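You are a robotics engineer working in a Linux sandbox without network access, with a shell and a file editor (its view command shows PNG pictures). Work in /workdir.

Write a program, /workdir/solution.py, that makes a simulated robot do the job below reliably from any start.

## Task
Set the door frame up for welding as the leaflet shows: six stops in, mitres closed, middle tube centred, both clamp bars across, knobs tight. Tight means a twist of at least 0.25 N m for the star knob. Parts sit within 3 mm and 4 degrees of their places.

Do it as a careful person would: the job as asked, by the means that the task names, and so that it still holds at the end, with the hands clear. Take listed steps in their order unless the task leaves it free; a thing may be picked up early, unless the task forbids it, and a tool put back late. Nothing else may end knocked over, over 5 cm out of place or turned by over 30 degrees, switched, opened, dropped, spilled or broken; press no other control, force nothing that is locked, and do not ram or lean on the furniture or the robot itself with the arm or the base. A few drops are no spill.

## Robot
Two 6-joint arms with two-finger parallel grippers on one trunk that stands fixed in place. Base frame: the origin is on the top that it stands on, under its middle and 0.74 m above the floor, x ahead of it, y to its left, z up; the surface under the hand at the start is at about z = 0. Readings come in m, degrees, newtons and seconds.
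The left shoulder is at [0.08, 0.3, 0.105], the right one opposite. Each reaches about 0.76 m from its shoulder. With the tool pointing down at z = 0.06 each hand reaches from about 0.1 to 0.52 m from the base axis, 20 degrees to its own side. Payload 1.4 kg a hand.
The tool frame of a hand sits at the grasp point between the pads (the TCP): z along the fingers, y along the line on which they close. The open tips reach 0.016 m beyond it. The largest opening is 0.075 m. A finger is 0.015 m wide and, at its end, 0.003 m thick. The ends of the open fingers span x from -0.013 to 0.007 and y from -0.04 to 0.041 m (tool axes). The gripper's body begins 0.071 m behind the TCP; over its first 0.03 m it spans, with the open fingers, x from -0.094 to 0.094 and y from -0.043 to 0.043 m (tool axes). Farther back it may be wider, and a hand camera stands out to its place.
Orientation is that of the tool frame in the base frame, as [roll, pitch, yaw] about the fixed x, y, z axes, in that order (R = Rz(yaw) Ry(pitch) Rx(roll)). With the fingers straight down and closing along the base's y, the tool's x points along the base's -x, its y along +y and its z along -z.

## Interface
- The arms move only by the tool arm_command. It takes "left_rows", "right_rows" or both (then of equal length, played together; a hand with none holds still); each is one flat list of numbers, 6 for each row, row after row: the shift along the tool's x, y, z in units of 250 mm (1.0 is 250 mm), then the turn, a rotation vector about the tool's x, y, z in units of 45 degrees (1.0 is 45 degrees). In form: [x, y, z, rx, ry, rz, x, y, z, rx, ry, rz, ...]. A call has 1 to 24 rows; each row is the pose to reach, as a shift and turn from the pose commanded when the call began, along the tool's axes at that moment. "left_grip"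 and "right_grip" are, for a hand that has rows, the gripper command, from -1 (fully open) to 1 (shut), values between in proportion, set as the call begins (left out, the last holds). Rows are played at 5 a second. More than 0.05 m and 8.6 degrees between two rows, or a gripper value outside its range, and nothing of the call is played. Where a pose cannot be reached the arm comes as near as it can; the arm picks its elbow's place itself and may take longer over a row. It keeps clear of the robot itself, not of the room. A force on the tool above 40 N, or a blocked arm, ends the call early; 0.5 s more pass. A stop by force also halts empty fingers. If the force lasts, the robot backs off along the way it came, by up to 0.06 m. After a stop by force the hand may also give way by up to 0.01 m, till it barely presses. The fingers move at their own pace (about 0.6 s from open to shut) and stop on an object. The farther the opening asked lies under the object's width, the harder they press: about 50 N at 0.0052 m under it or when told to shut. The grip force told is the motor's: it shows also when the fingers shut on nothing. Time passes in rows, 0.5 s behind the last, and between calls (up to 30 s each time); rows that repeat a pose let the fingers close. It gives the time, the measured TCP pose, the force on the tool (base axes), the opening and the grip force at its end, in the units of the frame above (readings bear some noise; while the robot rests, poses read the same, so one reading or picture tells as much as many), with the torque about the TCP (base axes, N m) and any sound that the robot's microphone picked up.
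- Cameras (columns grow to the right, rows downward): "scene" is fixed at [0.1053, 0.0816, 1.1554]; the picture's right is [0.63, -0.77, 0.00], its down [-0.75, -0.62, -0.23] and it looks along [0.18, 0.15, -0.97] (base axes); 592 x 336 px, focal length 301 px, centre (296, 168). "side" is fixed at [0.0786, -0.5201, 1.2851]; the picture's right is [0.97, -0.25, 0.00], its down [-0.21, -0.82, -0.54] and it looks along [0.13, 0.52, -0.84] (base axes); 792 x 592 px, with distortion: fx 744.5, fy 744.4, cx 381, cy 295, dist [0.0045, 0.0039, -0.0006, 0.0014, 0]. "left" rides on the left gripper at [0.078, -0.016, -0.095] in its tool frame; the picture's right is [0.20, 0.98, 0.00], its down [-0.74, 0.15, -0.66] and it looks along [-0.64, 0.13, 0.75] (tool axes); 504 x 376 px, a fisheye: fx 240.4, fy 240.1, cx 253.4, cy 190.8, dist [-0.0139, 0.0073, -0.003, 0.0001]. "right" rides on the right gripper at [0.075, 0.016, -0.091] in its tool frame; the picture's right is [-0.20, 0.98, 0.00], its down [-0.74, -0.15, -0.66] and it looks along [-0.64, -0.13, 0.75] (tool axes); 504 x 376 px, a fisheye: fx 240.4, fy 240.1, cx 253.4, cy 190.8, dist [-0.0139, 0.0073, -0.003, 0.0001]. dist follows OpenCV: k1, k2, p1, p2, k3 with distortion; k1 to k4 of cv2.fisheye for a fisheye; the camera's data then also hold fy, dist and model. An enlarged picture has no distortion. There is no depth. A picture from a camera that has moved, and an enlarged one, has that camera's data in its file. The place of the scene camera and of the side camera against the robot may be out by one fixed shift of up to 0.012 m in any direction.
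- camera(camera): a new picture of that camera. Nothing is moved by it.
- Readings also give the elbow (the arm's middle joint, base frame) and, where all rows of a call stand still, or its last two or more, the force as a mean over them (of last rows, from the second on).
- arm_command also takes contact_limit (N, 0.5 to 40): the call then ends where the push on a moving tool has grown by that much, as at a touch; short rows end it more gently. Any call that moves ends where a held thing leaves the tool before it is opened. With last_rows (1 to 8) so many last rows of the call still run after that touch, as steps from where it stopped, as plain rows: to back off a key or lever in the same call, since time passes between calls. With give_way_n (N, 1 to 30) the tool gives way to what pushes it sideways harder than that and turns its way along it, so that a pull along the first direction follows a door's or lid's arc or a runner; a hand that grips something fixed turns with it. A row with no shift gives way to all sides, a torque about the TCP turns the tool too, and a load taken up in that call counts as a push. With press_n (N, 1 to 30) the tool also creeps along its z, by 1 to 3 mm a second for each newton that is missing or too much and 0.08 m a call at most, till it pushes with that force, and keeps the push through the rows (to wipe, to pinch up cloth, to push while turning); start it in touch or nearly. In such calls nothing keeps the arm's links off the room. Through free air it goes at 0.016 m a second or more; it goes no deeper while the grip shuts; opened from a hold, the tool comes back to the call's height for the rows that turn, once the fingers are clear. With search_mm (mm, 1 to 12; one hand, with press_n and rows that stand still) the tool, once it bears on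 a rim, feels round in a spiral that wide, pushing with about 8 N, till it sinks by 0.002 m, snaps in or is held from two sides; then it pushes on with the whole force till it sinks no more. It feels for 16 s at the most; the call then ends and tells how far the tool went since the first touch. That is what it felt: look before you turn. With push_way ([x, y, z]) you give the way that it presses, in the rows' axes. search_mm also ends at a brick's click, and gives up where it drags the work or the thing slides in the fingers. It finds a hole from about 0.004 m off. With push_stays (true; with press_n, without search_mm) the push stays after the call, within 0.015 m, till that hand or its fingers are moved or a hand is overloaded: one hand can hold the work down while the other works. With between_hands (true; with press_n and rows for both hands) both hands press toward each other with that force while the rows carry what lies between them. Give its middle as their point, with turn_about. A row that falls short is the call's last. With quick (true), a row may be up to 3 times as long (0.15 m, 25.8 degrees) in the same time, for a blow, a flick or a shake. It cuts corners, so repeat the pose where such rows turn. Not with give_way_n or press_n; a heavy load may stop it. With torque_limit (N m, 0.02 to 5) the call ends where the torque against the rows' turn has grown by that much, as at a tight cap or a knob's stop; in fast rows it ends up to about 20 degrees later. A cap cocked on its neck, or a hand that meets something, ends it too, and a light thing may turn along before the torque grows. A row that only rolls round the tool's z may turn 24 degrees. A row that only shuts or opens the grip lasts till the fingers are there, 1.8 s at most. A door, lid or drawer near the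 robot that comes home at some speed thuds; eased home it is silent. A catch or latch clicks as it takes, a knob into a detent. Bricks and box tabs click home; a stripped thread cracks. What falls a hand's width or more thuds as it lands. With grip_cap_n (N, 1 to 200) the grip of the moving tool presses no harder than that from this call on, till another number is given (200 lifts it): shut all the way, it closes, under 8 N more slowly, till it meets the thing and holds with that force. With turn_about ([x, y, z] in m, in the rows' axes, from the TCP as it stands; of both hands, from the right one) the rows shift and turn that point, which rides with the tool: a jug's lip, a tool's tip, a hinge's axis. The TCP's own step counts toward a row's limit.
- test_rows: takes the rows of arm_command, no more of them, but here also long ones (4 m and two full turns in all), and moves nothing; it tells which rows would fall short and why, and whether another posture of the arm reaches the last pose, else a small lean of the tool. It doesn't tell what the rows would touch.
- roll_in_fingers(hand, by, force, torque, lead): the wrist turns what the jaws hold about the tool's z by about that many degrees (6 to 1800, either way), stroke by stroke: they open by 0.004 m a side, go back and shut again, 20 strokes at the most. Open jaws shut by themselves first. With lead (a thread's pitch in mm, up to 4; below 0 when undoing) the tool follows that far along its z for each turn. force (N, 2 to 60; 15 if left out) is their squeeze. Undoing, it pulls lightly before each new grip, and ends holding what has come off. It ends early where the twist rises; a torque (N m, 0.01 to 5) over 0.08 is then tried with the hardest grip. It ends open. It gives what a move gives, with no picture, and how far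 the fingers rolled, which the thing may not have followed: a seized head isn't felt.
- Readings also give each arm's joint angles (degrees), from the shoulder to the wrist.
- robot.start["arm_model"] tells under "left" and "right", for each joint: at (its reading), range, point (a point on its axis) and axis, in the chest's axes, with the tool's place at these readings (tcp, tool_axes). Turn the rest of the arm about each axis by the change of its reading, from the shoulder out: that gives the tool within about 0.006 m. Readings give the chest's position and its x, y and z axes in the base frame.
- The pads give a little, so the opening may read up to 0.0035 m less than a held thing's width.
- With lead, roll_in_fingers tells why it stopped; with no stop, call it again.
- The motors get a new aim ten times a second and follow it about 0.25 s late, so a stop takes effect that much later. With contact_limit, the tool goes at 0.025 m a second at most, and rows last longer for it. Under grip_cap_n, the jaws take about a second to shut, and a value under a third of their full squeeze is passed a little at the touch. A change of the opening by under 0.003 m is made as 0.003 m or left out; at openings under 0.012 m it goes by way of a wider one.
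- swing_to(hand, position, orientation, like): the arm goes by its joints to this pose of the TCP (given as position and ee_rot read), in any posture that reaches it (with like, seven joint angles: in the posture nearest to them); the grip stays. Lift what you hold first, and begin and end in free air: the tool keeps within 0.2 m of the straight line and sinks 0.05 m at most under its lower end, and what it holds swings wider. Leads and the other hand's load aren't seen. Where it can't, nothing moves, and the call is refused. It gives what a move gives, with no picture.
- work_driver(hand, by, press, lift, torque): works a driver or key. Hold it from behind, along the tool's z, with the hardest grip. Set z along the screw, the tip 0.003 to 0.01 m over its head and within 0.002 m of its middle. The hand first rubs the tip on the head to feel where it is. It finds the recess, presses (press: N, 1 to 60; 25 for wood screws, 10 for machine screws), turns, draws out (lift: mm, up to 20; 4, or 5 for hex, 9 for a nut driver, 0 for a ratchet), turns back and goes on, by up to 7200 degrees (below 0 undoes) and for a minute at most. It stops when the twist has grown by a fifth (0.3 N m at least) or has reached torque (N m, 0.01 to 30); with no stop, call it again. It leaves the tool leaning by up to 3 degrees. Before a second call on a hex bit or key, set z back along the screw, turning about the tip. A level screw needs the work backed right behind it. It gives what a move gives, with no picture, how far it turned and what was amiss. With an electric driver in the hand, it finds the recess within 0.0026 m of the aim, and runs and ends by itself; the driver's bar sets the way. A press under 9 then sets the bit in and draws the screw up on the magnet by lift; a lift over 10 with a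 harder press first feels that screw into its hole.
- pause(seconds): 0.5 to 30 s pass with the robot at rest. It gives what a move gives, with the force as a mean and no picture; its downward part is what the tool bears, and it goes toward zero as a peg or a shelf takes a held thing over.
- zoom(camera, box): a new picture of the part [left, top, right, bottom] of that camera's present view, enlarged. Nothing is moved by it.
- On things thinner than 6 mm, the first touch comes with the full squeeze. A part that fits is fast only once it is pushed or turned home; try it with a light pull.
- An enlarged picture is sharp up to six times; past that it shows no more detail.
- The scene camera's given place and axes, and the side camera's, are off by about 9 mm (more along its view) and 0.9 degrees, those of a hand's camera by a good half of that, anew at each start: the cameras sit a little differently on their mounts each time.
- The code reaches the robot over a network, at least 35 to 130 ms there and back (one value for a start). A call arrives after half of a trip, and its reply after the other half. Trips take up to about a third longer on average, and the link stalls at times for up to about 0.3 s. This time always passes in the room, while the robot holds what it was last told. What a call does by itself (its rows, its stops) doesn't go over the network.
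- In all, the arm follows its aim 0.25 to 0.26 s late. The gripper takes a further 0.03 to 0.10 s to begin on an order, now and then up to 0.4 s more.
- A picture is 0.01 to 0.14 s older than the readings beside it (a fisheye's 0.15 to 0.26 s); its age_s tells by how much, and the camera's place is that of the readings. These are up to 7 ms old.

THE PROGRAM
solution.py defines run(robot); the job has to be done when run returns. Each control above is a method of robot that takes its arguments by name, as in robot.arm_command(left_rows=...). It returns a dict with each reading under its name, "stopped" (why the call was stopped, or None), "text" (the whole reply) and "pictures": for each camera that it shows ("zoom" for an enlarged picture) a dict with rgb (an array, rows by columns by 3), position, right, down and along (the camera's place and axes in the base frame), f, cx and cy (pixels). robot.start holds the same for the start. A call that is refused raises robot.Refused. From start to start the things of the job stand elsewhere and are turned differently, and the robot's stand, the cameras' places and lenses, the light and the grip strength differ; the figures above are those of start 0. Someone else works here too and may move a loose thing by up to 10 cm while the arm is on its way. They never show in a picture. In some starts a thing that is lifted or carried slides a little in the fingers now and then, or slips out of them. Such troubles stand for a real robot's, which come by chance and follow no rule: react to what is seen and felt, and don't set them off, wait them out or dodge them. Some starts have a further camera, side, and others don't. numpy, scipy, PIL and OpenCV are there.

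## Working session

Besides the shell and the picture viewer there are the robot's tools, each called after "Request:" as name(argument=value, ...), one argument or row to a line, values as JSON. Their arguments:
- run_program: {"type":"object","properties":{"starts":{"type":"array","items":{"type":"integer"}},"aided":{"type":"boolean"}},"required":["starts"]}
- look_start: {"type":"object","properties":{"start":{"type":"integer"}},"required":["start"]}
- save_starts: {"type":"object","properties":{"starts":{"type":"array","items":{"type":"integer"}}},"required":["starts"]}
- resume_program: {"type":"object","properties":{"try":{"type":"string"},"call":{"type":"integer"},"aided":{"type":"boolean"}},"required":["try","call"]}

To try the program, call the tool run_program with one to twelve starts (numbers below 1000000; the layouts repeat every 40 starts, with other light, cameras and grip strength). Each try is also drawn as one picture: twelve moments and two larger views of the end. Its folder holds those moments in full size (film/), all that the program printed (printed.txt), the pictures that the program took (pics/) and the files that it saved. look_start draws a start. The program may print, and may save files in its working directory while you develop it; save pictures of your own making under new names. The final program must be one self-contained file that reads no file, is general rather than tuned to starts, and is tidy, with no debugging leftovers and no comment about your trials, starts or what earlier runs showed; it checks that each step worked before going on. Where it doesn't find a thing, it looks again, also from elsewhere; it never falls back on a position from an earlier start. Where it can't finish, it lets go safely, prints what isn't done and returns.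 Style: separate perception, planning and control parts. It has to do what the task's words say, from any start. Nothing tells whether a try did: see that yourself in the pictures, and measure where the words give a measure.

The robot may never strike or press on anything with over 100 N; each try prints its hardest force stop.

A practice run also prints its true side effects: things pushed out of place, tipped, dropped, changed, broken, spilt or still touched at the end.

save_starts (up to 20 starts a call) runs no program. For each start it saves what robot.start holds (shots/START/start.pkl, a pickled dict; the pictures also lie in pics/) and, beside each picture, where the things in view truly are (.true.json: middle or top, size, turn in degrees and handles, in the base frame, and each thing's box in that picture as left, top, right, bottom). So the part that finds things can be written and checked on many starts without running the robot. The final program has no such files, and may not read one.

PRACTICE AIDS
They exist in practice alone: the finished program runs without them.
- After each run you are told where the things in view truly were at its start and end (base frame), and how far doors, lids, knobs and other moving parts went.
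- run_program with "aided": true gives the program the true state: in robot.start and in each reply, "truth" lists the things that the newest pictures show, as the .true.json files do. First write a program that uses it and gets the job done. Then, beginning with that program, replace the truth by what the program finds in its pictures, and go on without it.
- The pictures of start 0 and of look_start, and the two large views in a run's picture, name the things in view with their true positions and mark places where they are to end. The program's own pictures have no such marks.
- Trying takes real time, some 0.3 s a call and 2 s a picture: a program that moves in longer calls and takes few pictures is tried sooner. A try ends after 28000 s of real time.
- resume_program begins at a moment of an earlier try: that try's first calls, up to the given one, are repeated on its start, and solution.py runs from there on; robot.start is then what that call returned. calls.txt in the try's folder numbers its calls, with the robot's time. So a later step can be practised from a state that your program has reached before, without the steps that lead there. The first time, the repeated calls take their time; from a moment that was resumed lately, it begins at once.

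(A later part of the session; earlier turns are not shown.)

```bash
cd /workdir && cat src/20_kin.py src/25_world.py src/30_view.py src/31_fit.py
```

```text
# ======================================================================================
# Model of the robot
# ======================================================================================

HANDS = {'left': -1, 'right': 1}            # the arms are mirror images
SHOULDER_OUT, SHOULDER_UP = 0.02, 0.105
UPPER_ARM, FOREARM, WRIST = 0.26403, 0.25224, 0.074
ELBOW_BEND = 13.762
WRIST_TO_TCP = np.array([0.044, 0, 0.1663])
JOINT_MIN = np.array([-148, -88, 2, -88, 2, -118.0])
JOINT_MAX = np.array([173, 118, 175, 88, 178, 118.0])
PARKED = np.array([-135, 10, 78, 80, 90, 0.0])
FULL_OPENING = 0.075
# In millimetres: a height along the tool's z, the finger's back edge in x and its thickness there.
FINGER_PROFILE = ((-66, -98, 30), (-55, -98, 27), (-42, -66, 21), (-13, -33, 8), (16, -7, 3))
FINGER_FRONT = 7


def arm_foot(hand):
    return np.array([0.06, -0.3 * HANDS[hand], 0])


def arm_points(hand, q):
    """Shoulder, elbow, wrist and wrist roll joint for joint angles q."""
    azimuth = np.radians(HANDS[hand] * q[..., 0])
    out = np.stack([np.cos(azimuth), np.sin(azimuth), 0 * azimuth], -1)
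    points = [arm_foot(hand) + SHOULDER_OUT * out + SHOULDER_UP * Z]
    pitches = np.radians(np.cumsum(q[..., 1:4], -1) - [0, ELBOW_BEND, 0])
    for i, length in enumerate((UPPER_ARM, FOREARM, WRIST)):
        pitch = pitches[..., i, None]
        points.append(points[-1] + length * (np.sin(pitch) * out + np.cos(pitch) * Z))
    return points


def tool_pose(hand, q):
    side = HANDS[hand]
    axes = (turn(Z, side * q[..., 0]) @ turn(Y, q[..., 1:4].sum(-1))
            @ turn(X, side * (q[..., 4] - 90)) @ turn(Z, side * q[..., 5]))
    return pose(arm_points(hand, q)[-1]) @ axes @ pose(WRIST_TO_TCP)


def joint_angles(hand, T):
    """Joint angles with the elbow up for tool poses T; not a number where out of reach."""
    side = HANDS[hand]
    wrist = T[..., :3, 3] - T[..., :3, :3] @ WRIST_TO_TCP - arm_foot(hand) - SHOULDER_UP * Z
    azimuth = heading(wrist)
    M = turn(Z, -azimuth) @ T
    pitch = np.arctan2(M[..., 0, 2], M[..., 2, 2]) % (2 * np.pi)
    out = norm(wrist[..., :2]) - SHOULDER_OUT - WRIST * np.sin(pitch)
    up = wrist[..., 2] - WRIST * np.cos(pitch)
    cosine = (out ** 2 + up ** 2 - UPPER_ARM ** 2 - FOREARM ** 2) / (2 * UPPER_ARM * FOREARM)
    bend = np.arccos(np.where(abs(cosine) < 1, cosine, np.nan))
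    shoulder = np.degrees(np.arctan2(out, up) - np.arctan2(FOREARM * np.sin(bend), UPPER_ARM + FOREARM * cosine))
    elbow = np.degrees(bend) + ELBOW_BEND
    sideways = np.degrees(np.arcsin(np.clip(M[..., 1, 2], -1, 1)))
    roll = np.degrees(np.arctan2(M[..., 1, 0], M[..., 1, 1]))
    return np.stack([side * azimuth, shoulder, elbow, np.degrees(pitch) - shoulder - elbow,
                     90 - side * sideways, side * roll], -1)


def joint_room(q):
    """Degrees left to the nearest joint limit or to the stretched elbow; negative if out of reach."""
    low = np.maximum(JOINT_MIN, [-180, -30, ELBOW_BEND + 14, -180, 0, -180])
    return np.nan_to_num(np.minimum(q - low, JOINT_MAX - q).min(-1), nan=-99)


@functools.lru_cache(maxsize=64)
def finger_shape(opening):
    """The fingers at an opening in whole millimetres, in the tool frame."""
    half = opening / 2
    finger = loft(*((oblong(back, FINGER_FRONT, half, half + thickness), z) for z, back, thickness in FINGER_PROFILE))
    return Shape(*(one[i:i + 2] for one in (finger, finger * [1, -1, 1]) for i in range(len(finger) - 1)))


@functools.lru_cache(maxsize=64)
def hand_shape(hand, opening):
    """The fingers, the gripper's body and the camera."""
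    rail, side = opening / 2 + 30, 16 * HANDS[hand]
    return Shape(*finger_shape(opening).lofts, block(-98, 7, -rail, rail, -71, -65), block(-95, 5, -47, 47, -92, -71),
                 lathe((31, -200), (31, -92), at=(-44, 0), count=12), block(0, 72, -12, 12, -128, -104),
                 block(68, 104, side - 18, side + 18, -127, -91))


def trunk_shape(hand, q):
    lofts = [block(-36, 36, -100, 100, 0, 6), lathe((45, 0), (50, 150), count=12)]
    if q is not None:
        joints = np.array(arm_points(hand, np.array(q))) - arm_foot(hand)
        ball = lathe((35, -45), (52, 0), (35, 45), count=8)
        lofts += [np.concatenate([one + ball, other + ball]) for one, other in zip(joints, joints[1:])]
    return Shape(*lofts)


class ArmModel:
    """Where an arm and its camera truly are at given joint readings."""

    def __init__(self, hand, mount):
        self.hand = hand
        self.zero = np.zeros(6)         # true minus read joint angles
        self.foot = np.eye(4)           # how far the arm as a whole is out
        self.mount = mount              # the camera in the tool frame
        self.fix = np.eye(4)            # a correction from sight that holds for nearby postures

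    def tool(self, q):
        return self.fix @ self.foot @ tool_pose(self.hand, q + self.zero)

    def solve(self, tool):
        return joint_angles(self.hand, inverse(self.fix @ self.foot) @ tool) - self.zero

    def links(self, q):
        """Points along the middle of the arm from the elbow on."""
        _, elbow, wrist, roll = arm_points(self.hand, q + self.zero)
        line = np.concatenate([np.linspace(elbow, wrist, 7, axis=-2), np.linspace(wrist, roll, 3, axis=-2)], -2)
        return apply(self.foot, line)

    def jacobian(self, q, point):
        """Shift (m) and turn (degrees) of a point that rides with the tool, per degree of each joint."""
        moved = self.tool(q + 0.01 * np.eye(6)) @ inverse(self.tool(q))
        shift = apply(moved, point[None])[:, 0] - point
        return np.concatenate([shift, np.degrees(as_step(moved)[:, 3:])], 1).T / 0.01

    def trunk(self, q=None):
        """The arm's base, and with joint angles its links, as a body."""
        return Body(trunk_shape(self.hand, None if q is None else tuple(q)), self.foot @ pose(arm_foot(self.hand)))


POLE = Body(Shape(lathe((52, 0), (52, 40), count=12), lathe((35, 40), (35, 600), count=12)), np.eye(4))


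# ======================================================================================
# Model of the workplace
# ======================================================================================

class Part(Body):
    """A loose part; seat names its place on the plate once it is there."""

    def __init__(self, kind, at):
        super().__init__(kind.shape, at)
        self.kind, self.seat = kind, None


class World:
    """What has been found on the table so far."""

    def __init__(self, plate):
        self.plate = Body(PLATE, plate)
        self.rack, self.leaflet, self.wall = None, None, None
        self.table = plate[:2, 3] + oblong(-0.25, 0.25, -0.45, 0.45)    # an outline
        self.parts = []

    @property
    def studs(self):
        return [Body(STUD, self.plate.pose @ pose(at)) for at in STUDS]

    def bodies(self, without=None):
        known = [self.plate, *self.studs, self.rack, self.leaflet, self.wall, POLE, *self.parts]
        return [body for body in known if body is not None and body is not without]

    def of_kind(self, kind):
        return [part for part in self.parts if part.kind is kind]

    def open_seats(self, kind):
        taken = [part.seat for part in self.of_kind(kind)]
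        return {name: at for name, at in dict(STEPS)[kind].items() if name not in taken}

    def level_under(self, point):
        """Height of the table, the plate or the rack at a point."""
        tops = [body.position[2] for body in (self.plate, self.rack)
                if body is not None and body.distance(at_height([point[:2]], body.position[2] - MM), MM)[0] < 0]
        return max(tops, default=0.0)

    def room_on_table(self, point):
        return cv2.pointPolygonTest(self.table.astype(np.float32), (float(point[0]), float(point[1])), True)


def clearance(points, bodies, limit=0.02):
    """How far points lie from the nearest body, up to a limit."""
    flat = points.reshape(-1, 3)
    low, high, out = flat.min(0) - limit, flat.max(0) + limit, np.full(len(flat), limit)
    for body in bodies:
        corners = body.corners
        if (corners.max(0) > low).all() and (corners.min(0) < high).all():
            out = np.minimum(out, body.distance(flat, limit))
    return out.reshape(points.shape[:-1])


# ======================================================================================
# Perception
# ======================================================================================

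class View:
    """A picture with its camera. The pose's x is the picture's right, y its down, z its view."""

    def __init__(self, picture, camera=None):
        self.picture, self.rgb = picture, picture['rgb']
        axes = np.stack([picture['right'], picture['down'], picture['along']], 1)
        self.given = pose(picture['position'], Rotation.from_matrix(axes).as_matrix())
        self.camera = self.given if camera is None else camera
        self.focal = np.array([picture['f'], picture.get('fy', picture['f'])])
        self.centre = np.array([picture['cx'], picture['cy']]) - 0.5
        self.size = np.array(self.rgb.shape[1::-1])
        self.fisheye = picture['dist'] if picture.get('model') == 'fisheye' else None

    @property
    def eye(self):
        return self.camera[:3, 3]

    def tones(self):
        """Brightness and two colour differences, against the picture's usual brightness."""
        rgb = cv2.GaussianBlur(self.rgb.astype(np.float32), (0, 0), 0.8) / (np.median(self.rgb) + 10)
        return (rgb @ np.array([[1, 3, 2], [1, -3, 2], [1, 0, -4]]) / 3).astype(np.float32)

    def _bend(self, angle):
        return np.polyval(np.r_[self.fisheye[::-1], 1], angle ** 2)

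    def pixels(self, points):
        local = (points - self.eye) @ self.camera[:3, :3]
        if self.fisheye is None:
            flat = local[..., :2] / np.maximum(local[..., 2:], 1e-3)
        else:
            angle = np.arctan2(norm(local[..., :2]), local[..., 2])
            flat = unit(local[..., :2]) * (angle * self._bend(angle))[..., None]
        return self.centre + self.focal * flat

    def rays(self, pixels):
        flat = (np.asarray(pixels, float) - self.centre) / self.focal
        if self.fisheye is None:
            return unit(at_height(flat, 1)) @ self.camera[:3, :3].T
        angle = norm(flat)
        for _ in range(3):
            angle = norm(flat) / self._bend(angle)
        local = np.concatenate([unit(flat) * np.sin(angle)[..., None], np.cos(angle)[..., None]], -1)
        return local @ self.camera[:3, :3].T

    def on_level(self, pixels, z):
        """Where the pixels' rays meet the level z."""
        rays = self.rays(pixels)
        return self.eye + rays * ((z - self.eye[2]) / np.minimum(rays[..., 2:], -1e-3))

    def shows(self, pixels, border=2):
        return ((pixels >= border) & (pixels <= self.size - 1 - border)).all(-1)

    def pixel_size(self, points):
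        return norm(points - self.eye) / self.focal[0]


def sample(image, pixels):
    """Image values at pixels (rows x columns x 2)."""
    pixels = pixels.astype(np.float32)
    return cv2.remap(image, pixels[..., 0], pixels[..., 1], cv2.INTER_LINEAR, borderMode=cv2.BORDER_REPLICATE)


def robust_solve(misses, spread, scale, rounds):
    """Gauss-Newton fit of unknowns with given spreads that plays down misses over scale.

    The function misses sets the unknowns as it goes. Returns its last result.
    """
    spread = np.asarray(spread, float)
    x, left = np.zeros(len(spread)), misses(0 * spread)
    for index in range(rounds):
        if index < 4:
            J = np.stack([misses(x + step) - left for step in np.diag(spread * 1e-3)], 1) * 1e3
        weight = 1 / (1 + (left / (scale * (20 if index == 0 else 1))) ** 2)
        x = x - spread * np.linalg.solve(J.T @ (J * weight[:, None]) + np.eye(len(x)), J.T @ (weight * left) + x / spread)
        left = misses(x)
    return left


def stitch(whole, tiles, scale):
    """One large picture from enlarged tiles of a camera's picture, evened out in brightness."""
    size = np.array(whole['rgb'].shape[1::-1]) * scale
    big = dict(whole, f=whole['f'] * scale, cx=whole['cx'] * scale, cy=whole['cy'] * scale)
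    coarse = cv2.resize(whole['rgb'], tuple(size))
    big['rgb'] = coarse.copy()
    for tile in tiles:
        ratio = big['f'] / tile['f']
        move = np.array([[ratio, 0, big['cx'] - 0.5 - ratio * (tile['cx'] - 0.5)],
                         [0, ratio, big['cy'] - 0.5 - ratio * (tile['cy'] - 0.5)]])
        placed = cv2.warpAffine(tile['rgb'], move, tuple(size), borderMode=cv2.BORDER_REPLICATE)
        covered = cv2.warpAffine(np.ones(tile['rgb'].shape[:2], np.uint8), move, tuple(size), flags=cv2.INTER_NEAREST) > 0
        gain = coarse[covered].mean(0) / placed[covered].mean(0)
        big['rgb'][covered] = np.minimum(placed[covered] * gain, 255)
    return big


# ---- fitting shapes to edges

def visible_marks(body, view, others):
    """Places and directions of the body's edge marks that a view should show."""
    marks = body.shape.edges_seen_from(apply(inverse(body.pose), view.eye[None])[0])
    points, ways = apply(body.pose, marks[:, 0]), marks[:, 1] @ body.pose[:3, :3].T
    keep = view.shows(view.pixels(points), 4)
    for other in [body, *others]:
        if keep.any() and other.may_hide(view.eye, body):
            keep[keep] = ~other.hides(view.eye, points[keep])
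    return points[keep], ways[keep]


def edges_across(view, points, ways, reach):
    """Looks for edges on lines across marks. Returns the lines' directions, and offsets and strengths along them."""
    pixels = view.pixels(points)
    along = unit(view.pixels(points + 0.1 * MM * ways) - pixels)
    across = along[:, ::-1] * [1, -1]
    offsets = np.arange(-reach - 1.0, reach + 2)
    lines = pixels[:, None] + offsets[:, None] * across[:, None]
    left, middle, right = (sample(view.tones, lines + side * along[:, None]) for side in (-1.5, 0, 1.5))
    slope = norm(np.gradient(left + middle + right, axis=1)) / 3
    before, here, after = slope[:, :-2], slope[:, 1:-1], slope[:, 2:]
    clean = np.maximum(here - norm(right - left)[:, 1:-1] / 3, 0)
    strength = clean ** 2 / (clean ** 2 + 0.025 ** 2) * (here > before) * (here >= after) * view.shows(lines[:, 1:-1])
    exact = offsets[1:-1] + np.clip(0.5 * (before - after) / np.minimum(before + after - 2 * here, -1e-9), -0.5, 0.5)
    return across, exact, strength


def fit_body(body, views, spread, others=(), axes=np.eye(3), searches=1):
    """Moves a body until its edges lie on those in the views.

    spread holds how far it may be out (m and degrees) along and about the given axes. Without
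    searches it only snaps to edges near by. Returns the pose and the share of marks that found an edge.
    """
    spread = np.r_[spread[:3], np.radians(spread[3:])]
    frame = pose(body.position, axes)
    start = inverse(frame) @ body.pose

    def placed(x):
        return frame @ small_move(x * spread) @ start

    def measure(x, wide=False):
        """Edges on lines across the marks, and how the marks shift along these lines with the unknowns."""
        moved = Body(body.shape, placed(x))
        seen = [(view, *visible_marks(moved, view, others)) for view in views]
        seen = [entry for entry in seen if len(entry[1])]
        if sum(len(points) for _, points, _ in seen) < 12:
            raise Trouble('too little shows')
        nudged = np.array([placed(x + step) for step in 0.01 * np.eye(6)]) @ inverse(moved.pose)
        shifts = np.concatenate([view.pixels(apply(nudged, points)) - view.pixels(points) for view, points, _ in seen], 1) / 0.01
        swing = np.median(np.sqrt((shifts ** 2).sum((0, 2)) / 2))
        reach = int(np.clip(3.5 * swing, 8, 120)) if wide else 8
        across, offsets, strength = map(np.concatenate, zip(*(edges_across(*entry, reach) for entry in seen)))
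        J = (shifts * across).sum(-1).T
        return J, worth_of_marks(J), offsets, strength, swing

    def refined(x):
        for blurs in ((3, 2, 1.5), (1.5, 1.2, 1, 1)):
            x, share = snap(x, blurs, *measure(x)[:4])
        return x, share

    try:
        guesses = [np.zeros(6)]
        if searches:
            guesses = best_guesses(searches, *measure(guesses[0], wide=True))
        x, share = max(map(refined, guesses), key=lambda fit: fit[1] - 0.004 * fit[0] @ fit[0])
    except Trouble:
        return body.pose, 0.0
    return placed(x), share


def worth_of_marks(J):
    """Weights that let the few marks at a long thing's ends count against the many along its sides."""
    worth = np.ones(len(J))
    for _ in range(2):
        leverage = (J @ np.linalg.inv(J.T @ (J * worth[:, None]) + 30 * np.eye(6)) * J).sum(1)
        worth = np.clip(leverage / (leverage.mean() + 1e-12), 0.25, 4)
    return worth / worth.mean()


def best_guesses(searches, J, worth, offsets, strength, swing):
    """Random searches, narrowing in, for unlike moves that lay many marks on edges."""
    rng, reach = np.random.default_rng(0), offsets.shape[1] // 2
    few = np.searchsorted(np.cumsum(worth), (np.arange(250) + 0.5) * worth.sum() / 250)
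    J, strength, found = J[few], strength[few], []
    scatters = (1.3, 0.45, 0.15, 0.05)
    nearness = []
    for scatter in scatters:
        blur = max(0.22 * scatter * swing, 1.2)
        steps = np.arange(-int(2 * blur), int(2 * blur) + 1)
        nearness.append(grey_dilation(strength ** POWER, structure=-(steps[None] / (2 * blur)) ** 2))
    for _ in range(searches):
        guesses = np.zeros((1, 6))
        for count, scatter, near in zip((4000, 1500, 1000, 600), scatters, nearness):
            guesses = np.r_[guesses, guesses[rng.integers(len(guesses), size=count)] + scatter * rng.normal(size=(count, 6))]
            places = np.clip((guesses @ J.T).round().astype(int) + reach, 0, 2 * reach)
            score = near[np.arange(len(J)), places].mean(1) - 0.004 * (guesses ** 2).sum(1)
            for earlier in found:
                score -= 0.3 * (abs((guesses - earlier) @ J.T).mean(1) < 2)
            guesses = guesses[np.argsort(-score)[:count // 60]]
        found.append(guesses[0])
    return found


POWER = 1


def snap(x, blurs, J, worth, offsets, strength):
    """Pulls each mark to the edges near it, by least squares. Returns the unknowns and the share of marks on an edge."""
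    step = np.zeros(6)
    for blur in np.repeat(blurs, 3):
        pull = strength * np.exp(-0.5 * ((offsets - (J @ step)[:, None]) / blur) ** 2)
        total = pull.sum(1)
        weight = worth * total / (total + 0.3) / (blur ** 2 * 4)
        aim = (pull * offsets).sum(1) / (total + 1e-9)
        step = np.linalg.solve(J.T @ (J * weight[:, None]) + np.eye(6), J.T @ (weight * aim) - x)
    return x + step, (worth * (strength * (abs(offsets - (J @ step)[:, None]) < 1.5)).max(1)).mean()
```

```bash
cd /workdir && cat src/32_plate.py src/34_survey.py src/40_plan.py
```

```text
# ---- the plate and the rack

def dark_spots(view, z):
    """Pixels at the middles of dark round spots that have the size of a plate hole on the level z."""
    light = cv2.GaussianBlur(view.rgb.max(2).astype(np.float32), (0, 0), 0.8)
    span = int(0.03 * view.focal[0] / max(view.eye[2] - z, 0.1)) | 1
    around = cv2.morphologyEx(light, cv2.MORPH_CLOSE, np.ones((span, span), np.uint8))
    outlines, _ = cv2.findContours((light < 0.55 * around).astype(np.uint8), cv2.RETR_LIST, cv2.CHAIN_APPROX_NONE)
    spots = []
    for outline in (o[:, 0] for o in outlines if len(o) >= 10):
        points = view.on_level(outline, z)
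        middle = (points.min(0) + points.max(0)) / 2
        radius = norm(points - middle)
        if 4.5 * MM < radius.mean() < 11 * MM and radius.std() < 0.17 * radius.mean() and view.shows(outline).all():
            spots.append(view.pixels(middle))
    return np.array(spots).reshape(-1, 2)


def nearest(points, holes):
    distance = norm(points[:, None, :2] - holes[:, :2])
    return distance.argmin(1), distance.min(1)


def find_holes(points, holes):
    """The pose at which most of a pattern of holes falls on the points, or None. Its x points away from the robot."""
    gaps, best, found = points[:, None] - points, 0.6 * len(holes), None
    for i, j in np.argwhere(abs(norm(gaps) - norm(holes[1] - holes[0])) < 2.5 * MM)[:60]:
        for quarter in (0, 90):
            yaw = (heading(gaps[i, j]) + quarter + 90) % 180 - 90
            for place in pose(points[i]) @ turn(Z, yaw) @ pose(-holes):
                score = np.maximum(1 - (nearest(apply(place, holes), points)[1] / (9 * MM)) ** 4, 0).sum()
                if score > best:
                    best, found = score, place
    return found


def find_drilled(view, shape, holes, level, others=()):
    """The plate or the rack, found by its holes and fitted by its edges; None if it does not show."""
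    points = view.on_level(dark_spots(view, level), level)
    place = find_holes(points[clearance(points - MM * Z, others) > 0] if len(points) else points, holes)
    if place is None:
        return None
    place, share = fit_body(Body(shape, place), [view], [3 * MM, 3 * MM, 0, 0, 0, 1.5], others)
    return Body(shape, place) if share > 0.35 else None


def align_on_plate(views, world, shift, swing, others=(), searches=0):
    """Corrects the views' common camera by the plate's edges. Returns the correction and the share of edges found."""
    place, share = fit_body(world.plate, views, [shift] * 3 + [swing] * 3,
                            [*world.bodies(world.plate), *others], searches=searches)
    fix = world.plate.pose @ inverse(place)
    for view in views:
        view.camera = fix @ view.camera
    return fix, share


def match_holes(view, plate):
    """Turns and shifts a hand camera that may be several degrees out until the holes it sees fit the plate."""
    spots, start, holes = dark_spots(view, PLATE_TOP), view.camera, apply(plate, HOLES)
    points = view.on_level(spots, PLATE_TOP)
    near = nearest(points, holes)[1] < 0.04
    spots, points = spots[near], points[near]
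    best, found = 7, None
    for seed in np.argsort(norm(points - view.eye))[:3]:
        for hole in holes[norm(holes - points[seed]) < 0.055]:
            camera = view.camera = pose(hole - points[seed]) @ start
            for reach, tolerance in ((0.08, 0.016), (0.13, 0.012), (0.5, 0.008), (0.5, 0.004)):
                seen = view.on_level(spots, PLATE_TOP)
                index, distance = nearest(seen, holes)
                good = (distance < tolerance) & (norm(seen - hole) < reach)

                def misses(x):
                    view.camera = camera @ small_move(x)
                    return (view.pixels(holes[index[good]]) - spots[good]).ravel()

                robust_solve(misses, [0.01] * 3 + [0.06] * 3, 3, rounds=3)
                camera = view.camera
            score = good.sum() - 20 * norm(camera[:3, 3] - start[:3, 3])
            if score > best:
                best, found = score, camera
    view.camera = start if found is None else found
    return found is not None


def calibrate(model, sightings, rest):
    """Fits an arm's joint zeros, its foot and its camera's mount to where its camera was seen to be.

    A sighting holds joint angles and the camera's pose. The TCP is taken to be nearly
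    as read at the joint angles rest. Returns the usual miss, in spreads.
    """
    q, cameras = map(np.array, zip(*sightings))
    mount = model.mount

    def misses(x):
        model.zero, model.foot, model.mount = x[:6], pose(x[6:9]), mount @ small_move(x[9:])
        errors = as_step(inverse(model.tool(q) @ model.mount) @ cameras) / np.repeat([0.8 * MM, np.radians(0.2)], 3)
        return np.r_[errors.ravel(), (model.tool(rest) - tool_pose(model.hand, rest))[:3, 3] / 0.015]

    spread = [1, 0.7, 0.8, 2.5, 2, 2] + [0.015] * 3 + [3.5 * MM] * 3 + [np.radians(0.4)] * 3
    return np.median(abs(robust_solve(misses, spread, 2.5, rounds=12)))


# ---- finding things on the table

def ramp(values, start, end):
    return np.clip((values - start) / (end - start), 0, 1).astype(np.float32)


class TableMap:
    """A view laid flat on a level just over the table, with its colours told apart against the wood's."""
    CELL, LEVEL = 2 * MM, 0.02
    LOW, HIGH = np.array([-0.1, -1.05]), np.array([0.95, 1.05])

    def __init__(self, view, table):
        self.view = view
        xs, ys = (np.arange(low, high, self.CELL) for low, high in zip(self.LOW, self.HIGH))
        self.points = at_height(lattice(xs, ys), self.LEVEL).reshape(len(xs), len(ys), 3)
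        pixels = view.pixels(self.points)
        self.seen = view.shows(pixels) & (angle_between(view.eye - self.points, Z) < 65)
        tone = np.log(sample(cv2.GaussianBlur(view.rgb.astype(np.float32), (0, 0), 0.8), pixels) + 8)
        tone = tone @ np.array([[1, 0, 1 / 3], [-1, 1, 1 / 3], [0, -1, 1 / 3]], np.float32)
        self.on_table = self.inside(table) & self.seen
        usual = np.median(tone[self.on_table], 0) if self.on_table.any() else 0
        self.red, self.yellow, self.light = np.moveaxis(tone - usual, -1, 0)
        self.wood = self.seen & (abs(self.red) < 0.07) & (abs(self.yellow) < 0.1)

    def inside(self, outline):
        cells = np.clip((outline[:, :2] - self.LOW) / self.CELL, -1e4, 1e4)[:, ::-1].round().astype(np.int32)
        return cv2.fillConvexPoly(np.zeros(self.seen.shape, np.uint8), cv2.convexHull(cells), 1) > 0

    def covered_by(self, bodies):
        """The cells that show the bodies."""
        eye, covered = self.view.eye, np.zeros_like(self.seen)
        for body in bodies:
            for solid in body.shape.solids:
                rays = apply(body.pose, solid.corners) - eye
                covered |= self.inside(eye + rays * (self.LEVEL - eye[2]) / np.minimum(rays[:, 2:], -0.02))
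        return covered

    def colour(self, name, plate):
        """How much each cell has of a colour. Steel and dark things on the plate show only by their brightness."""
        if name == 'brass':
            return ramp(self.yellow, 0.08, 0.22)
        if name == 'red':
            return ramp(self.red, 0.15, 0.3)
        grey, on_plate = ramp(self.yellow, -0.08, -0.17) * ramp(self.red, 0.05, -0.03), self.covered_by([plate])
        lighter = self.light - (np.median(self.light[on_plate & self.seen]) if (on_plate & self.seen).any() else 0)
        if name == 'steel':
            return grey * np.where(on_plate, ramp(lighter, 0.05, 0.25), ramp(self.light, -0.45, -0.15))
        return grey * np.where(on_plate, ramp(lighter, -0.08, -0.25), ramp(self.light, 0.05, -0.15))

    def match(self, values, patches, yaws):
        """Correlates cell values with weighted oblongs at several yaws. Returns the best score and yaw of each cell."""
        half = int(max(abs(outline).max() for outline, _ in patches) * 1.1 / self.CELL) + 12
        scores = np.full(values.shape, -1, np.float32)
        best = np.zeros_like(scores)
        for yaw in yaws:
            kernel = np.zeros((2 * half + 1, 2 * half + 1), np.float32)
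            for outline, weight in patches:
                corners = (apply(turn(Z, yaw), at_height(outline, 0))[:, 1::-1] / self.CELL + half) * 16
                patch = cv2.fillConvexPoly(0 * kernel, corners.round().astype(np.int32), 1, shift=4)
                kernel += weight * patch / patch.sum()
            score = cv2.filter2D(values, -1, kernel, borderType=cv2.BORDER_CONSTANT)
            best, scores = np.where(score > scores, yaw, best), np.maximum(score, scores)
        return scores, best


def find_table(flat, plate):
    """The outline of the wood round the plate."""
    wood = cv2.morphologyEx(flat.wood.astype(np.uint8), cv2.MORPH_OPEN, np.ones((9, 9), np.uint8))
    _, labels = cv2.connectedComponents(wood)
    near = (norm(flat.points - plate.position) < 0.35) & (wood > 0)
    cells = np.isin(labels, np.flatnonzero(np.bincount(labels[near]) > 1000))
    points = flat.view.on_level(flat.view.pixels(flat.points[cells]), 0)
    return cv2.convexHull(points[:, :2].astype(np.float32))[:, 0].astype(float)


def find_leaflet(flat, world):
    """The leaflet, by the lower edge of its board on the wood; None if it does not show."""
    paper = np.where(flat.covered_by(world.bodies()) | ~flat.seen, 0.3, ~flat.wood).astype(np.float32)
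    patches = [(oblong(5, 45, -200, 200), 1), (oblong(-30, -15, -200, 200), -0.4),
               (oblong(-15, 10, 220, 240), -0.3), (oblong(-15, 10, -240, -220), -0.3)]
    scores, yaws = flat.match(paper, [(outline * MM, weight) for outline, weight in patches], np.arange(-40, 41, 2.5))
    cell = np.unravel_index((scores * flat.on_table * (flat.points[..., 0] > 0.3)).argmax(), scores.shape)
    leaflet = Body(LEAFLET, pose(at_height(flat.points[cell][:2], 0)) @ turn(Z, yaws[cell]))
    leaflet.pose, _ = fit_body(leaflet, [flat.view], [8 * MM, 8 * MM, 0, 0, 0, 1.5], world.bodies())
    return leaflet if scores[cell] > 0.55 else None


def identify(kind, views, point, yaw, world, others):
    """Tries each way that a part may lie at a point seen in the views. Returns the best part and its share of edges."""
    eye, level = views[0].eye, world.level_under(point)
    best, found = 0, (None, 0)
    for index, (rest, turns) in enumerate(kind.rests):
        spot = eye + (point - eye) * (level + rest[2, 3] + 6 * MM - eye[2]) / (point[2] - eye[2])
        for extra in turns:
            part = Part(kind, pose([spot[0], spot[1], level]) @ turn(Z, yaw + extra) @ rest)
            swing = 10 if len(turns) > 2 else 2.5 * (kind is not STOP)
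            part.pose, share = fit_body(part, views, [4 * MM, 4 * MM, 0.5 * MM, 0, 0, swing], others)
            if share - 0.08 * bool(index) > best:
                best, found = share - 0.08 * bool(index), (part, share)
    return found


def find_parts(flat, world, kind, count, others):
    """Up to count parts of a kind that are not yet in the world, the surest first."""
    free = flat.on_table & ~flat.covered_by([*others, *world.bodies(world.plate)])
    values = flat.colour(kind.colour, world.plate) * free
    x, y = kind.patch / 2 - MM
    gap, rim = (12 * MM if x > y else 5 * MM), 5 * MM
    patches = [(oblong(-x, x, -y, y), 1), (oblong(x + gap, x + gap + rim, -y, y), -0.35),
               (oblong(-x - gap - rim, -x - gap, -y, y), -0.35),
               (oblong(-x, x, y + rim, y + 2 * rim), -0.25), (oblong(-x, x, -y - 2 * rim, -y - rim), -0.25)]
    scores, yaws = flat.match(values, patches, np.arange(0, 180, 4) if x > y else (0, 45))
    found = []
    for _ in range(count + 3):
        cell = np.unravel_index(scores.argmax(), scores.shape)
        if scores[cell] < 0.25:
            break
        part, share = identify(kind, [flat.view], flat.points[cell], yaws[cell], world, [*others, *world.bodies()])
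        if share > 0.45:
            found.append((share + scores[cell], part))
        around = oblong(-x - 2 * y, x + 2 * y, -2 * y, 2 * y) if x > y else ring(2 * y)
        scores[flat.inside(apply(pose(flat.points[cell]) @ turn(Z, yaws[cell]), at_height(around, 0)))] = 0
    return [part for _, part in sorted(found, key=lambda entry: -entry[0])[:count]]


def find_furniture(view):
    """The world without its loose parts; corrects the view's camera by the plate. None if the plate does not show."""
    plate = find_drilled(view, PLATE, HOLES, PLATE_TOP)
    if plate is None:
        return None
    world = World(plate.pose)
    align_on_plate([view], world, 0.01, 0.6, searches=1)
    world.rack = find_drilled(view, RACK, RACK_HOLES, RACK_TOP, [world.plate])
    world.table = find_table(TableMap(view, world.table), world.plate)
    world.leaflet = find_leaflet(TableMap(view, world.table), world)
    world.wall = Body(WALL, pose(world.table[:, 0].max() * X))
    return world


def update_parts(view, world, others):
    """Forgets the parts that are no longer where they were, and looks for all that are missing."""
    for part in world.parts[::-1]:
        around = [*others, *world.bodies(part)]
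        if len(visible_marks(part, view, around)[0]) > 0.5 * len(visible_marks(part, view, [])[0]):
            if fit_body(part, [view], [1.5 * MM] * 2 + [0.3 * MM, 0, 0, 1], around, searches=0)[1] < 0.42:
                world.parts.remove(part)
    flat = TableMap(view, world.table)
    for kind, seats in STEPS:
        missing = len(seats) - len(world.of_kind(kind))
        if missing > 0:
            world.parts += find_parts(flat, world, kind, missing, others)


# ======================================================================================
# Planning
# ======================================================================================

HOVER = 0.045           # a hand looks from this far over its work, and comes and goes straight up and down
LINK_RADIUS = 0.045


def obstacles(world, models, hand, without=None):
    """What one arm has to keep clear of while the other is parked."""
    return [*world.bodies(without), *(model.trunk(None if name == hand else PARKED) for name, model in models.items())]


def room_for(points, bodies, limit=0.02):
    return np.minimum(clearance(points, bodies, limit), points[..., 2])


def hand_margin(points):
    """The room that points of the hand need: little at the fingertips, more farther up."""
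    return np.interp(points[:, 2], [-0.07, 0.005], [4 * MM, 1.2 * MM])


def straight(model, start, end, step):
    """Joint angles that take the tool from one pose to another in steps of a given length."""
    move = as_step(inverse(start) @ end)
    count = int(max(norm(move[:3]), 0.1 * norm(move[3:])) / step) + 1
    path = model.solve(np.array([start @ small_move(move * (i + 1) / count) for i in range(count)]))
    if not np.isfinite(path).all():
        raise Trouble('a place is out of reach')
    return path


# ---- ways through the air

def path_room(model, path, points, bodies):
    """The least room that the arm and points riding with its tool have along a path, at each of its samples."""
    samples = [path[:1]]
    for start, end in zip(path, path[1:]):
        count = int(abs((end - start) * [1, 1, 1, 0.6, 0.6, 0.4]).max() / 2) + 1
        samples.append(np.linspace(start, end, count + 1)[1:])
    q = np.concatenate(samples)
    links = clearance(model.links(q), bodies, 0.02 + LINK_RADIUS) - LINK_RADIUS
    return np.minimum(room_for(apply(model.tool(q), points), bodies).min(1), links.min(1))


def plan_path(model, start, goal, points, bodies):
    """A low way between two postures that keeps clear; rises and draws the arm in as far as needed."""
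    def way_out(q, lift, tuck):
        lifted = model.solve(raised(model.tool(q), lift))
        lifted = lifted if joint_room(lifted) > 0 else q
        return [q, lifted, lifted + tuck * (PARKED - lifted) * [0, 1, 1, 1, 1, 0]]

    best, found = 2 * MM, None
    for lift, tuck in ((0, 0), (0.025, 0), (0.05, 0), (0, 0.3), (0.05, 0.3), (0, 0.6), (0.05, 0.6), (0, 1), (0.08, 1)):
        path = np.array(way_out(start, lift, tuck) + way_out(goal, lift, tuck)[::-1])
        room = path_room(model, path, points, bodies)
        if room.min() >= min(0.018, room[0] - MM, room[-1] - MM) and (room[4:-4] > 0.01).all():
            return path[1:]
        if room[2:].min() > best:
            best, found = room[2:].min(), path[1:]
    if found is None:
        raise Trouble('no free way for the arm')
    return found


def calibration_postures(model, world, bodies, count=10):
    """Postures, as unlike each other as can be, from which the hand's camera sees the plate."""
    q = np.random.default_rng(0).uniform([-40, 0, 40, 35, 62, -100], [70, 55, 110, 84, 118, 100], (6000, 6))
    tools = model.tool(q)
    cameras = tools @ model.mount @ turn(X, 15)
    aims = world.plate.position - cameras[:, :3, 3]
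    good = ((abs(tools[:, 2, 3] - 0.16) < 0.04) & (abs(tools[:, 0, 3] - 0.33) < 0.13)
            & (angle_between(tools[:, :3, 2], -Z) < 35) & (angle_between(aims, cameras[:, :3, 2]) < 24))
    good[good] = room_for(apply(tools[good], hand_shape(model.hand, 75).corners), bodies, 0.04).min(1) > 0.035
    q = q[good & (norm(aims) <= max(0.27, np.sort(norm(aims[good]))[:26].max()))]
    chosen = [0]
    for _ in range(count - 1):
        chosen.append(norm((q[:, None] - q[chosen]) / [1, 1, 1, 1, 0.7, 2]).min(1).argmax())
    return sorted(q[chosen], key=lambda posture: posture[5])


# ---- grasps, and ways of a part to its seat

class Hold:
    """How one hand holds a part that lies at a pose: the tool in the part's frame, and how far to open."""

    def __init__(self, site, hand, at, grasp, width, opening):
        self.site, self.hand, self.at, self.grasp, self.width, self.opening = site, hand, at, grasp, width, opening

    @property
    def tool(self):
        return self.at @ self.grasp


class Site:
    """A pose of a part with the cost of each hand, twin and grasp there.

    Costs are first rough, and are made exact only for the holds that a plan wants.
    """
    GAPS = ((16 * MM, 0), (11 * MM, 0.3), (7 * MM, 0.9))     # the jaws' spare opening and its cost

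    def __init__(self, world, models, kind, at, part=None, seat=None):
        self.models, self.kind, self.part, self.seat = models, kind, part, seat
        self.poses, self.holds = at @ kind.twins, {}
        self.bodies = {hand: obstacles(world, models, hand, part) for hand in HANDS}
        tools = self.poses[:, None] @ kind.grasps
        self.costs = np.array([self._rough_costs(hand, tools) for hand in HANDS])

    def _rough_costs(self, hand, tools):
        stroke = self.kind.stroke if self.seat else 0
        lean = angle_between(tools[..., :3, 2], -Z)
        corners = hand_shape(hand, round(self.kind.widths.min() / MM) + 7).corners
        good = lean < (1 if stroke else 62)
        good[good] = (tools[good][:, 2, :3] @ corners.T + tools[good][:, 2, 3:] > hand_margin(corners)).all(1)
        room = np.full(lean.shape, 90.0)
        for height, spin in [(0, 0), (HOVER, 0)] + [(0, spin) for spin in range(30, stroke + 1, 30)]:
            q = self.models[hand].solve(raised(tools[good] @ turn(Z, spin), height))
            room[good] = np.minimum(room[good], joint_room(q))
            good &= room > 2.5
        if good.any() and (self.part or self.seat):
            good[good] = (clearance(apply(tools[good], corners), self.bodies[hand], 5 * MM) > hand_margin(corners)).all(1)
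        return np.where(good, (lean / (25 if self.seat else 35)) ** 2 + np.maximum(1 - room / 12, 0) ** 2, np.inf)

    def best_hold(self, side, grasp):
        """The cheapest hold with a hand and grasp, or None if looking closer has changed its cost."""
        key = side, self.costs[side, :, grasp].argmin(), grasp
        if key not in self.holds:
            self.holds[key], extra = self._look_closer(list(HANDS)[side], self.poses[key[1]], grasp)
            self.costs[key] += extra
            if extra:
                return None
        return self.holds[key]

    def _look_closer(self, hand, at, index):
        grasp, width, model = self.kind.grasps[index], self.kind.widths[index], self.models[hand]
        tools = raised(at @ grasp, np.array([0, 0.012, 0.025, HOVER]))
        if clearance(model.links(model.solve(tools)), self.bodies[hand], 0.06).min() > LINK_RADIUS:
            for gap, cost in self.GAPS:
                skin = hand_shape(hand, round((width + gap) / MM)).skin
                spare = (room_for(apply(tools, skin), self.bodies[hand], 8 * MM) - hand_margin(skin)).min()
                if spare > 0 and Body(self.kind.shape, at).distance(apply(tools[0], skin), 3 * MM).min() > 2 * MM:
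                    return Hold(self, hand, at, grasp, width, width + gap), cost + max(0.6 - spare / (4 * MM), 0)
        return None, np.inf


def free_poses(world, models, kind, part, rests):
    """Poses on bare table where a part may be put down: the roomiest in each patch of the table."""
    spots = at_height(lattice(np.arange(0.12, 0.52, 0.02), np.arange(-0.7, 0.71, 0.02)), 0)
    spots = spots[[world.room_on_table(spot) > kind.shape.reach + 0.05 for spot in spots]]
    bodies = [*world.bodies(part), *(model.trunk() for model in models.values())]
    line = np.linspace(-X, X, 9) * (kind.patch[0] - kind.patch[1]) / 2 + 4 * MM * Z
    patches = np.unique((spots[:, :2] / [0.13, 0.17]).round(), axis=0, return_inverse=True)[1].ravel()
    found = []
    for rest in rests:
        upright = rest[2, 2] > 0.9
        for yaw in np.arange(0, 360 / len(kind.twins) if upright else 360, 30):
            places = pose(spots) @ turn(Z, yaw)
            room = clearance(apply(places, line), bodies, 0.07).min(1) - kind.patch[1] / 2
            for patch in np.unique(patches[room > 0.025]):
                found.append(places[np.argmax(room * (patches == patch))] @ rest)
    return found


def cheapest_move(kind, starts, goals, relays):
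    """The first move of the cheapest way from a start to a goal, with up to three stops on the table.

    Returns the holds for picking up and for putting down, or None.
    """
    ends, sites = [*goals, *relays], [*goals, *relays, *starts]
    costs = np.array([site.costs.min(1) for site in sites]) + kind.costs / 2
    for _ in range(1500):
        onward = np.r_[np.zeros(len(goals)), np.full(len(relays), np.inf)]
        for _ in range(4):
            putting = costs[:len(ends)] + onward[:, None, None]
            total = (costs + putting.min(0)).reshape(len(sites), -1)
            onward[len(goals):] = total[len(goals):len(ends)].min(1) + RELAY_COST
        here = len(ends) + total[len(ends):].min(1).argmin()
        if total[here].min() == np.inf:
            return None
        holds = []
        while here >= len(goals) and len(holds) < 8:
            side, grasp = divmod(total[here].argmin(), len(kind.grasps))
            there = putting[:, side, grasp].argmin()
            for index in (here, there):
                holds.append(sites[index].best_hold(side, grasp))
                costs[index] = sites[index].costs.min(1) + kind.costs / 2
            here = there
        if all(holds):
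            return holds[:2], total[len(ends):].min()
    return None


RELAY_COST = 4


def plan_move(world, models, parts, seats):
    """The next move that brings one of some parts of a kind to, or nearer to, one of the seats."""
    kind = parts[0].kind
    starts = [Site(world, models, kind, part.pose, part=part) for part in parts]
    own = parts[0] if len(parts) == 1 else None
    goals = [Site(world, models, kind, world.plate.pose @ at, own, name) for name, at in seats.items()]
    found = cheapest_move(kind, starts, goals, [])
    if found is None or found[1] > RELAY_COST + 1:
        rests = [rest for rest, _ in kind.rests[:1 + (found is None)]]
        relays = [Site(world, models, kind, at) for at in free_poses(world, models, kind, own, rests)]
        found = cheapest_move(kind, starts, goals, relays) or found
    return found and found[0]
```

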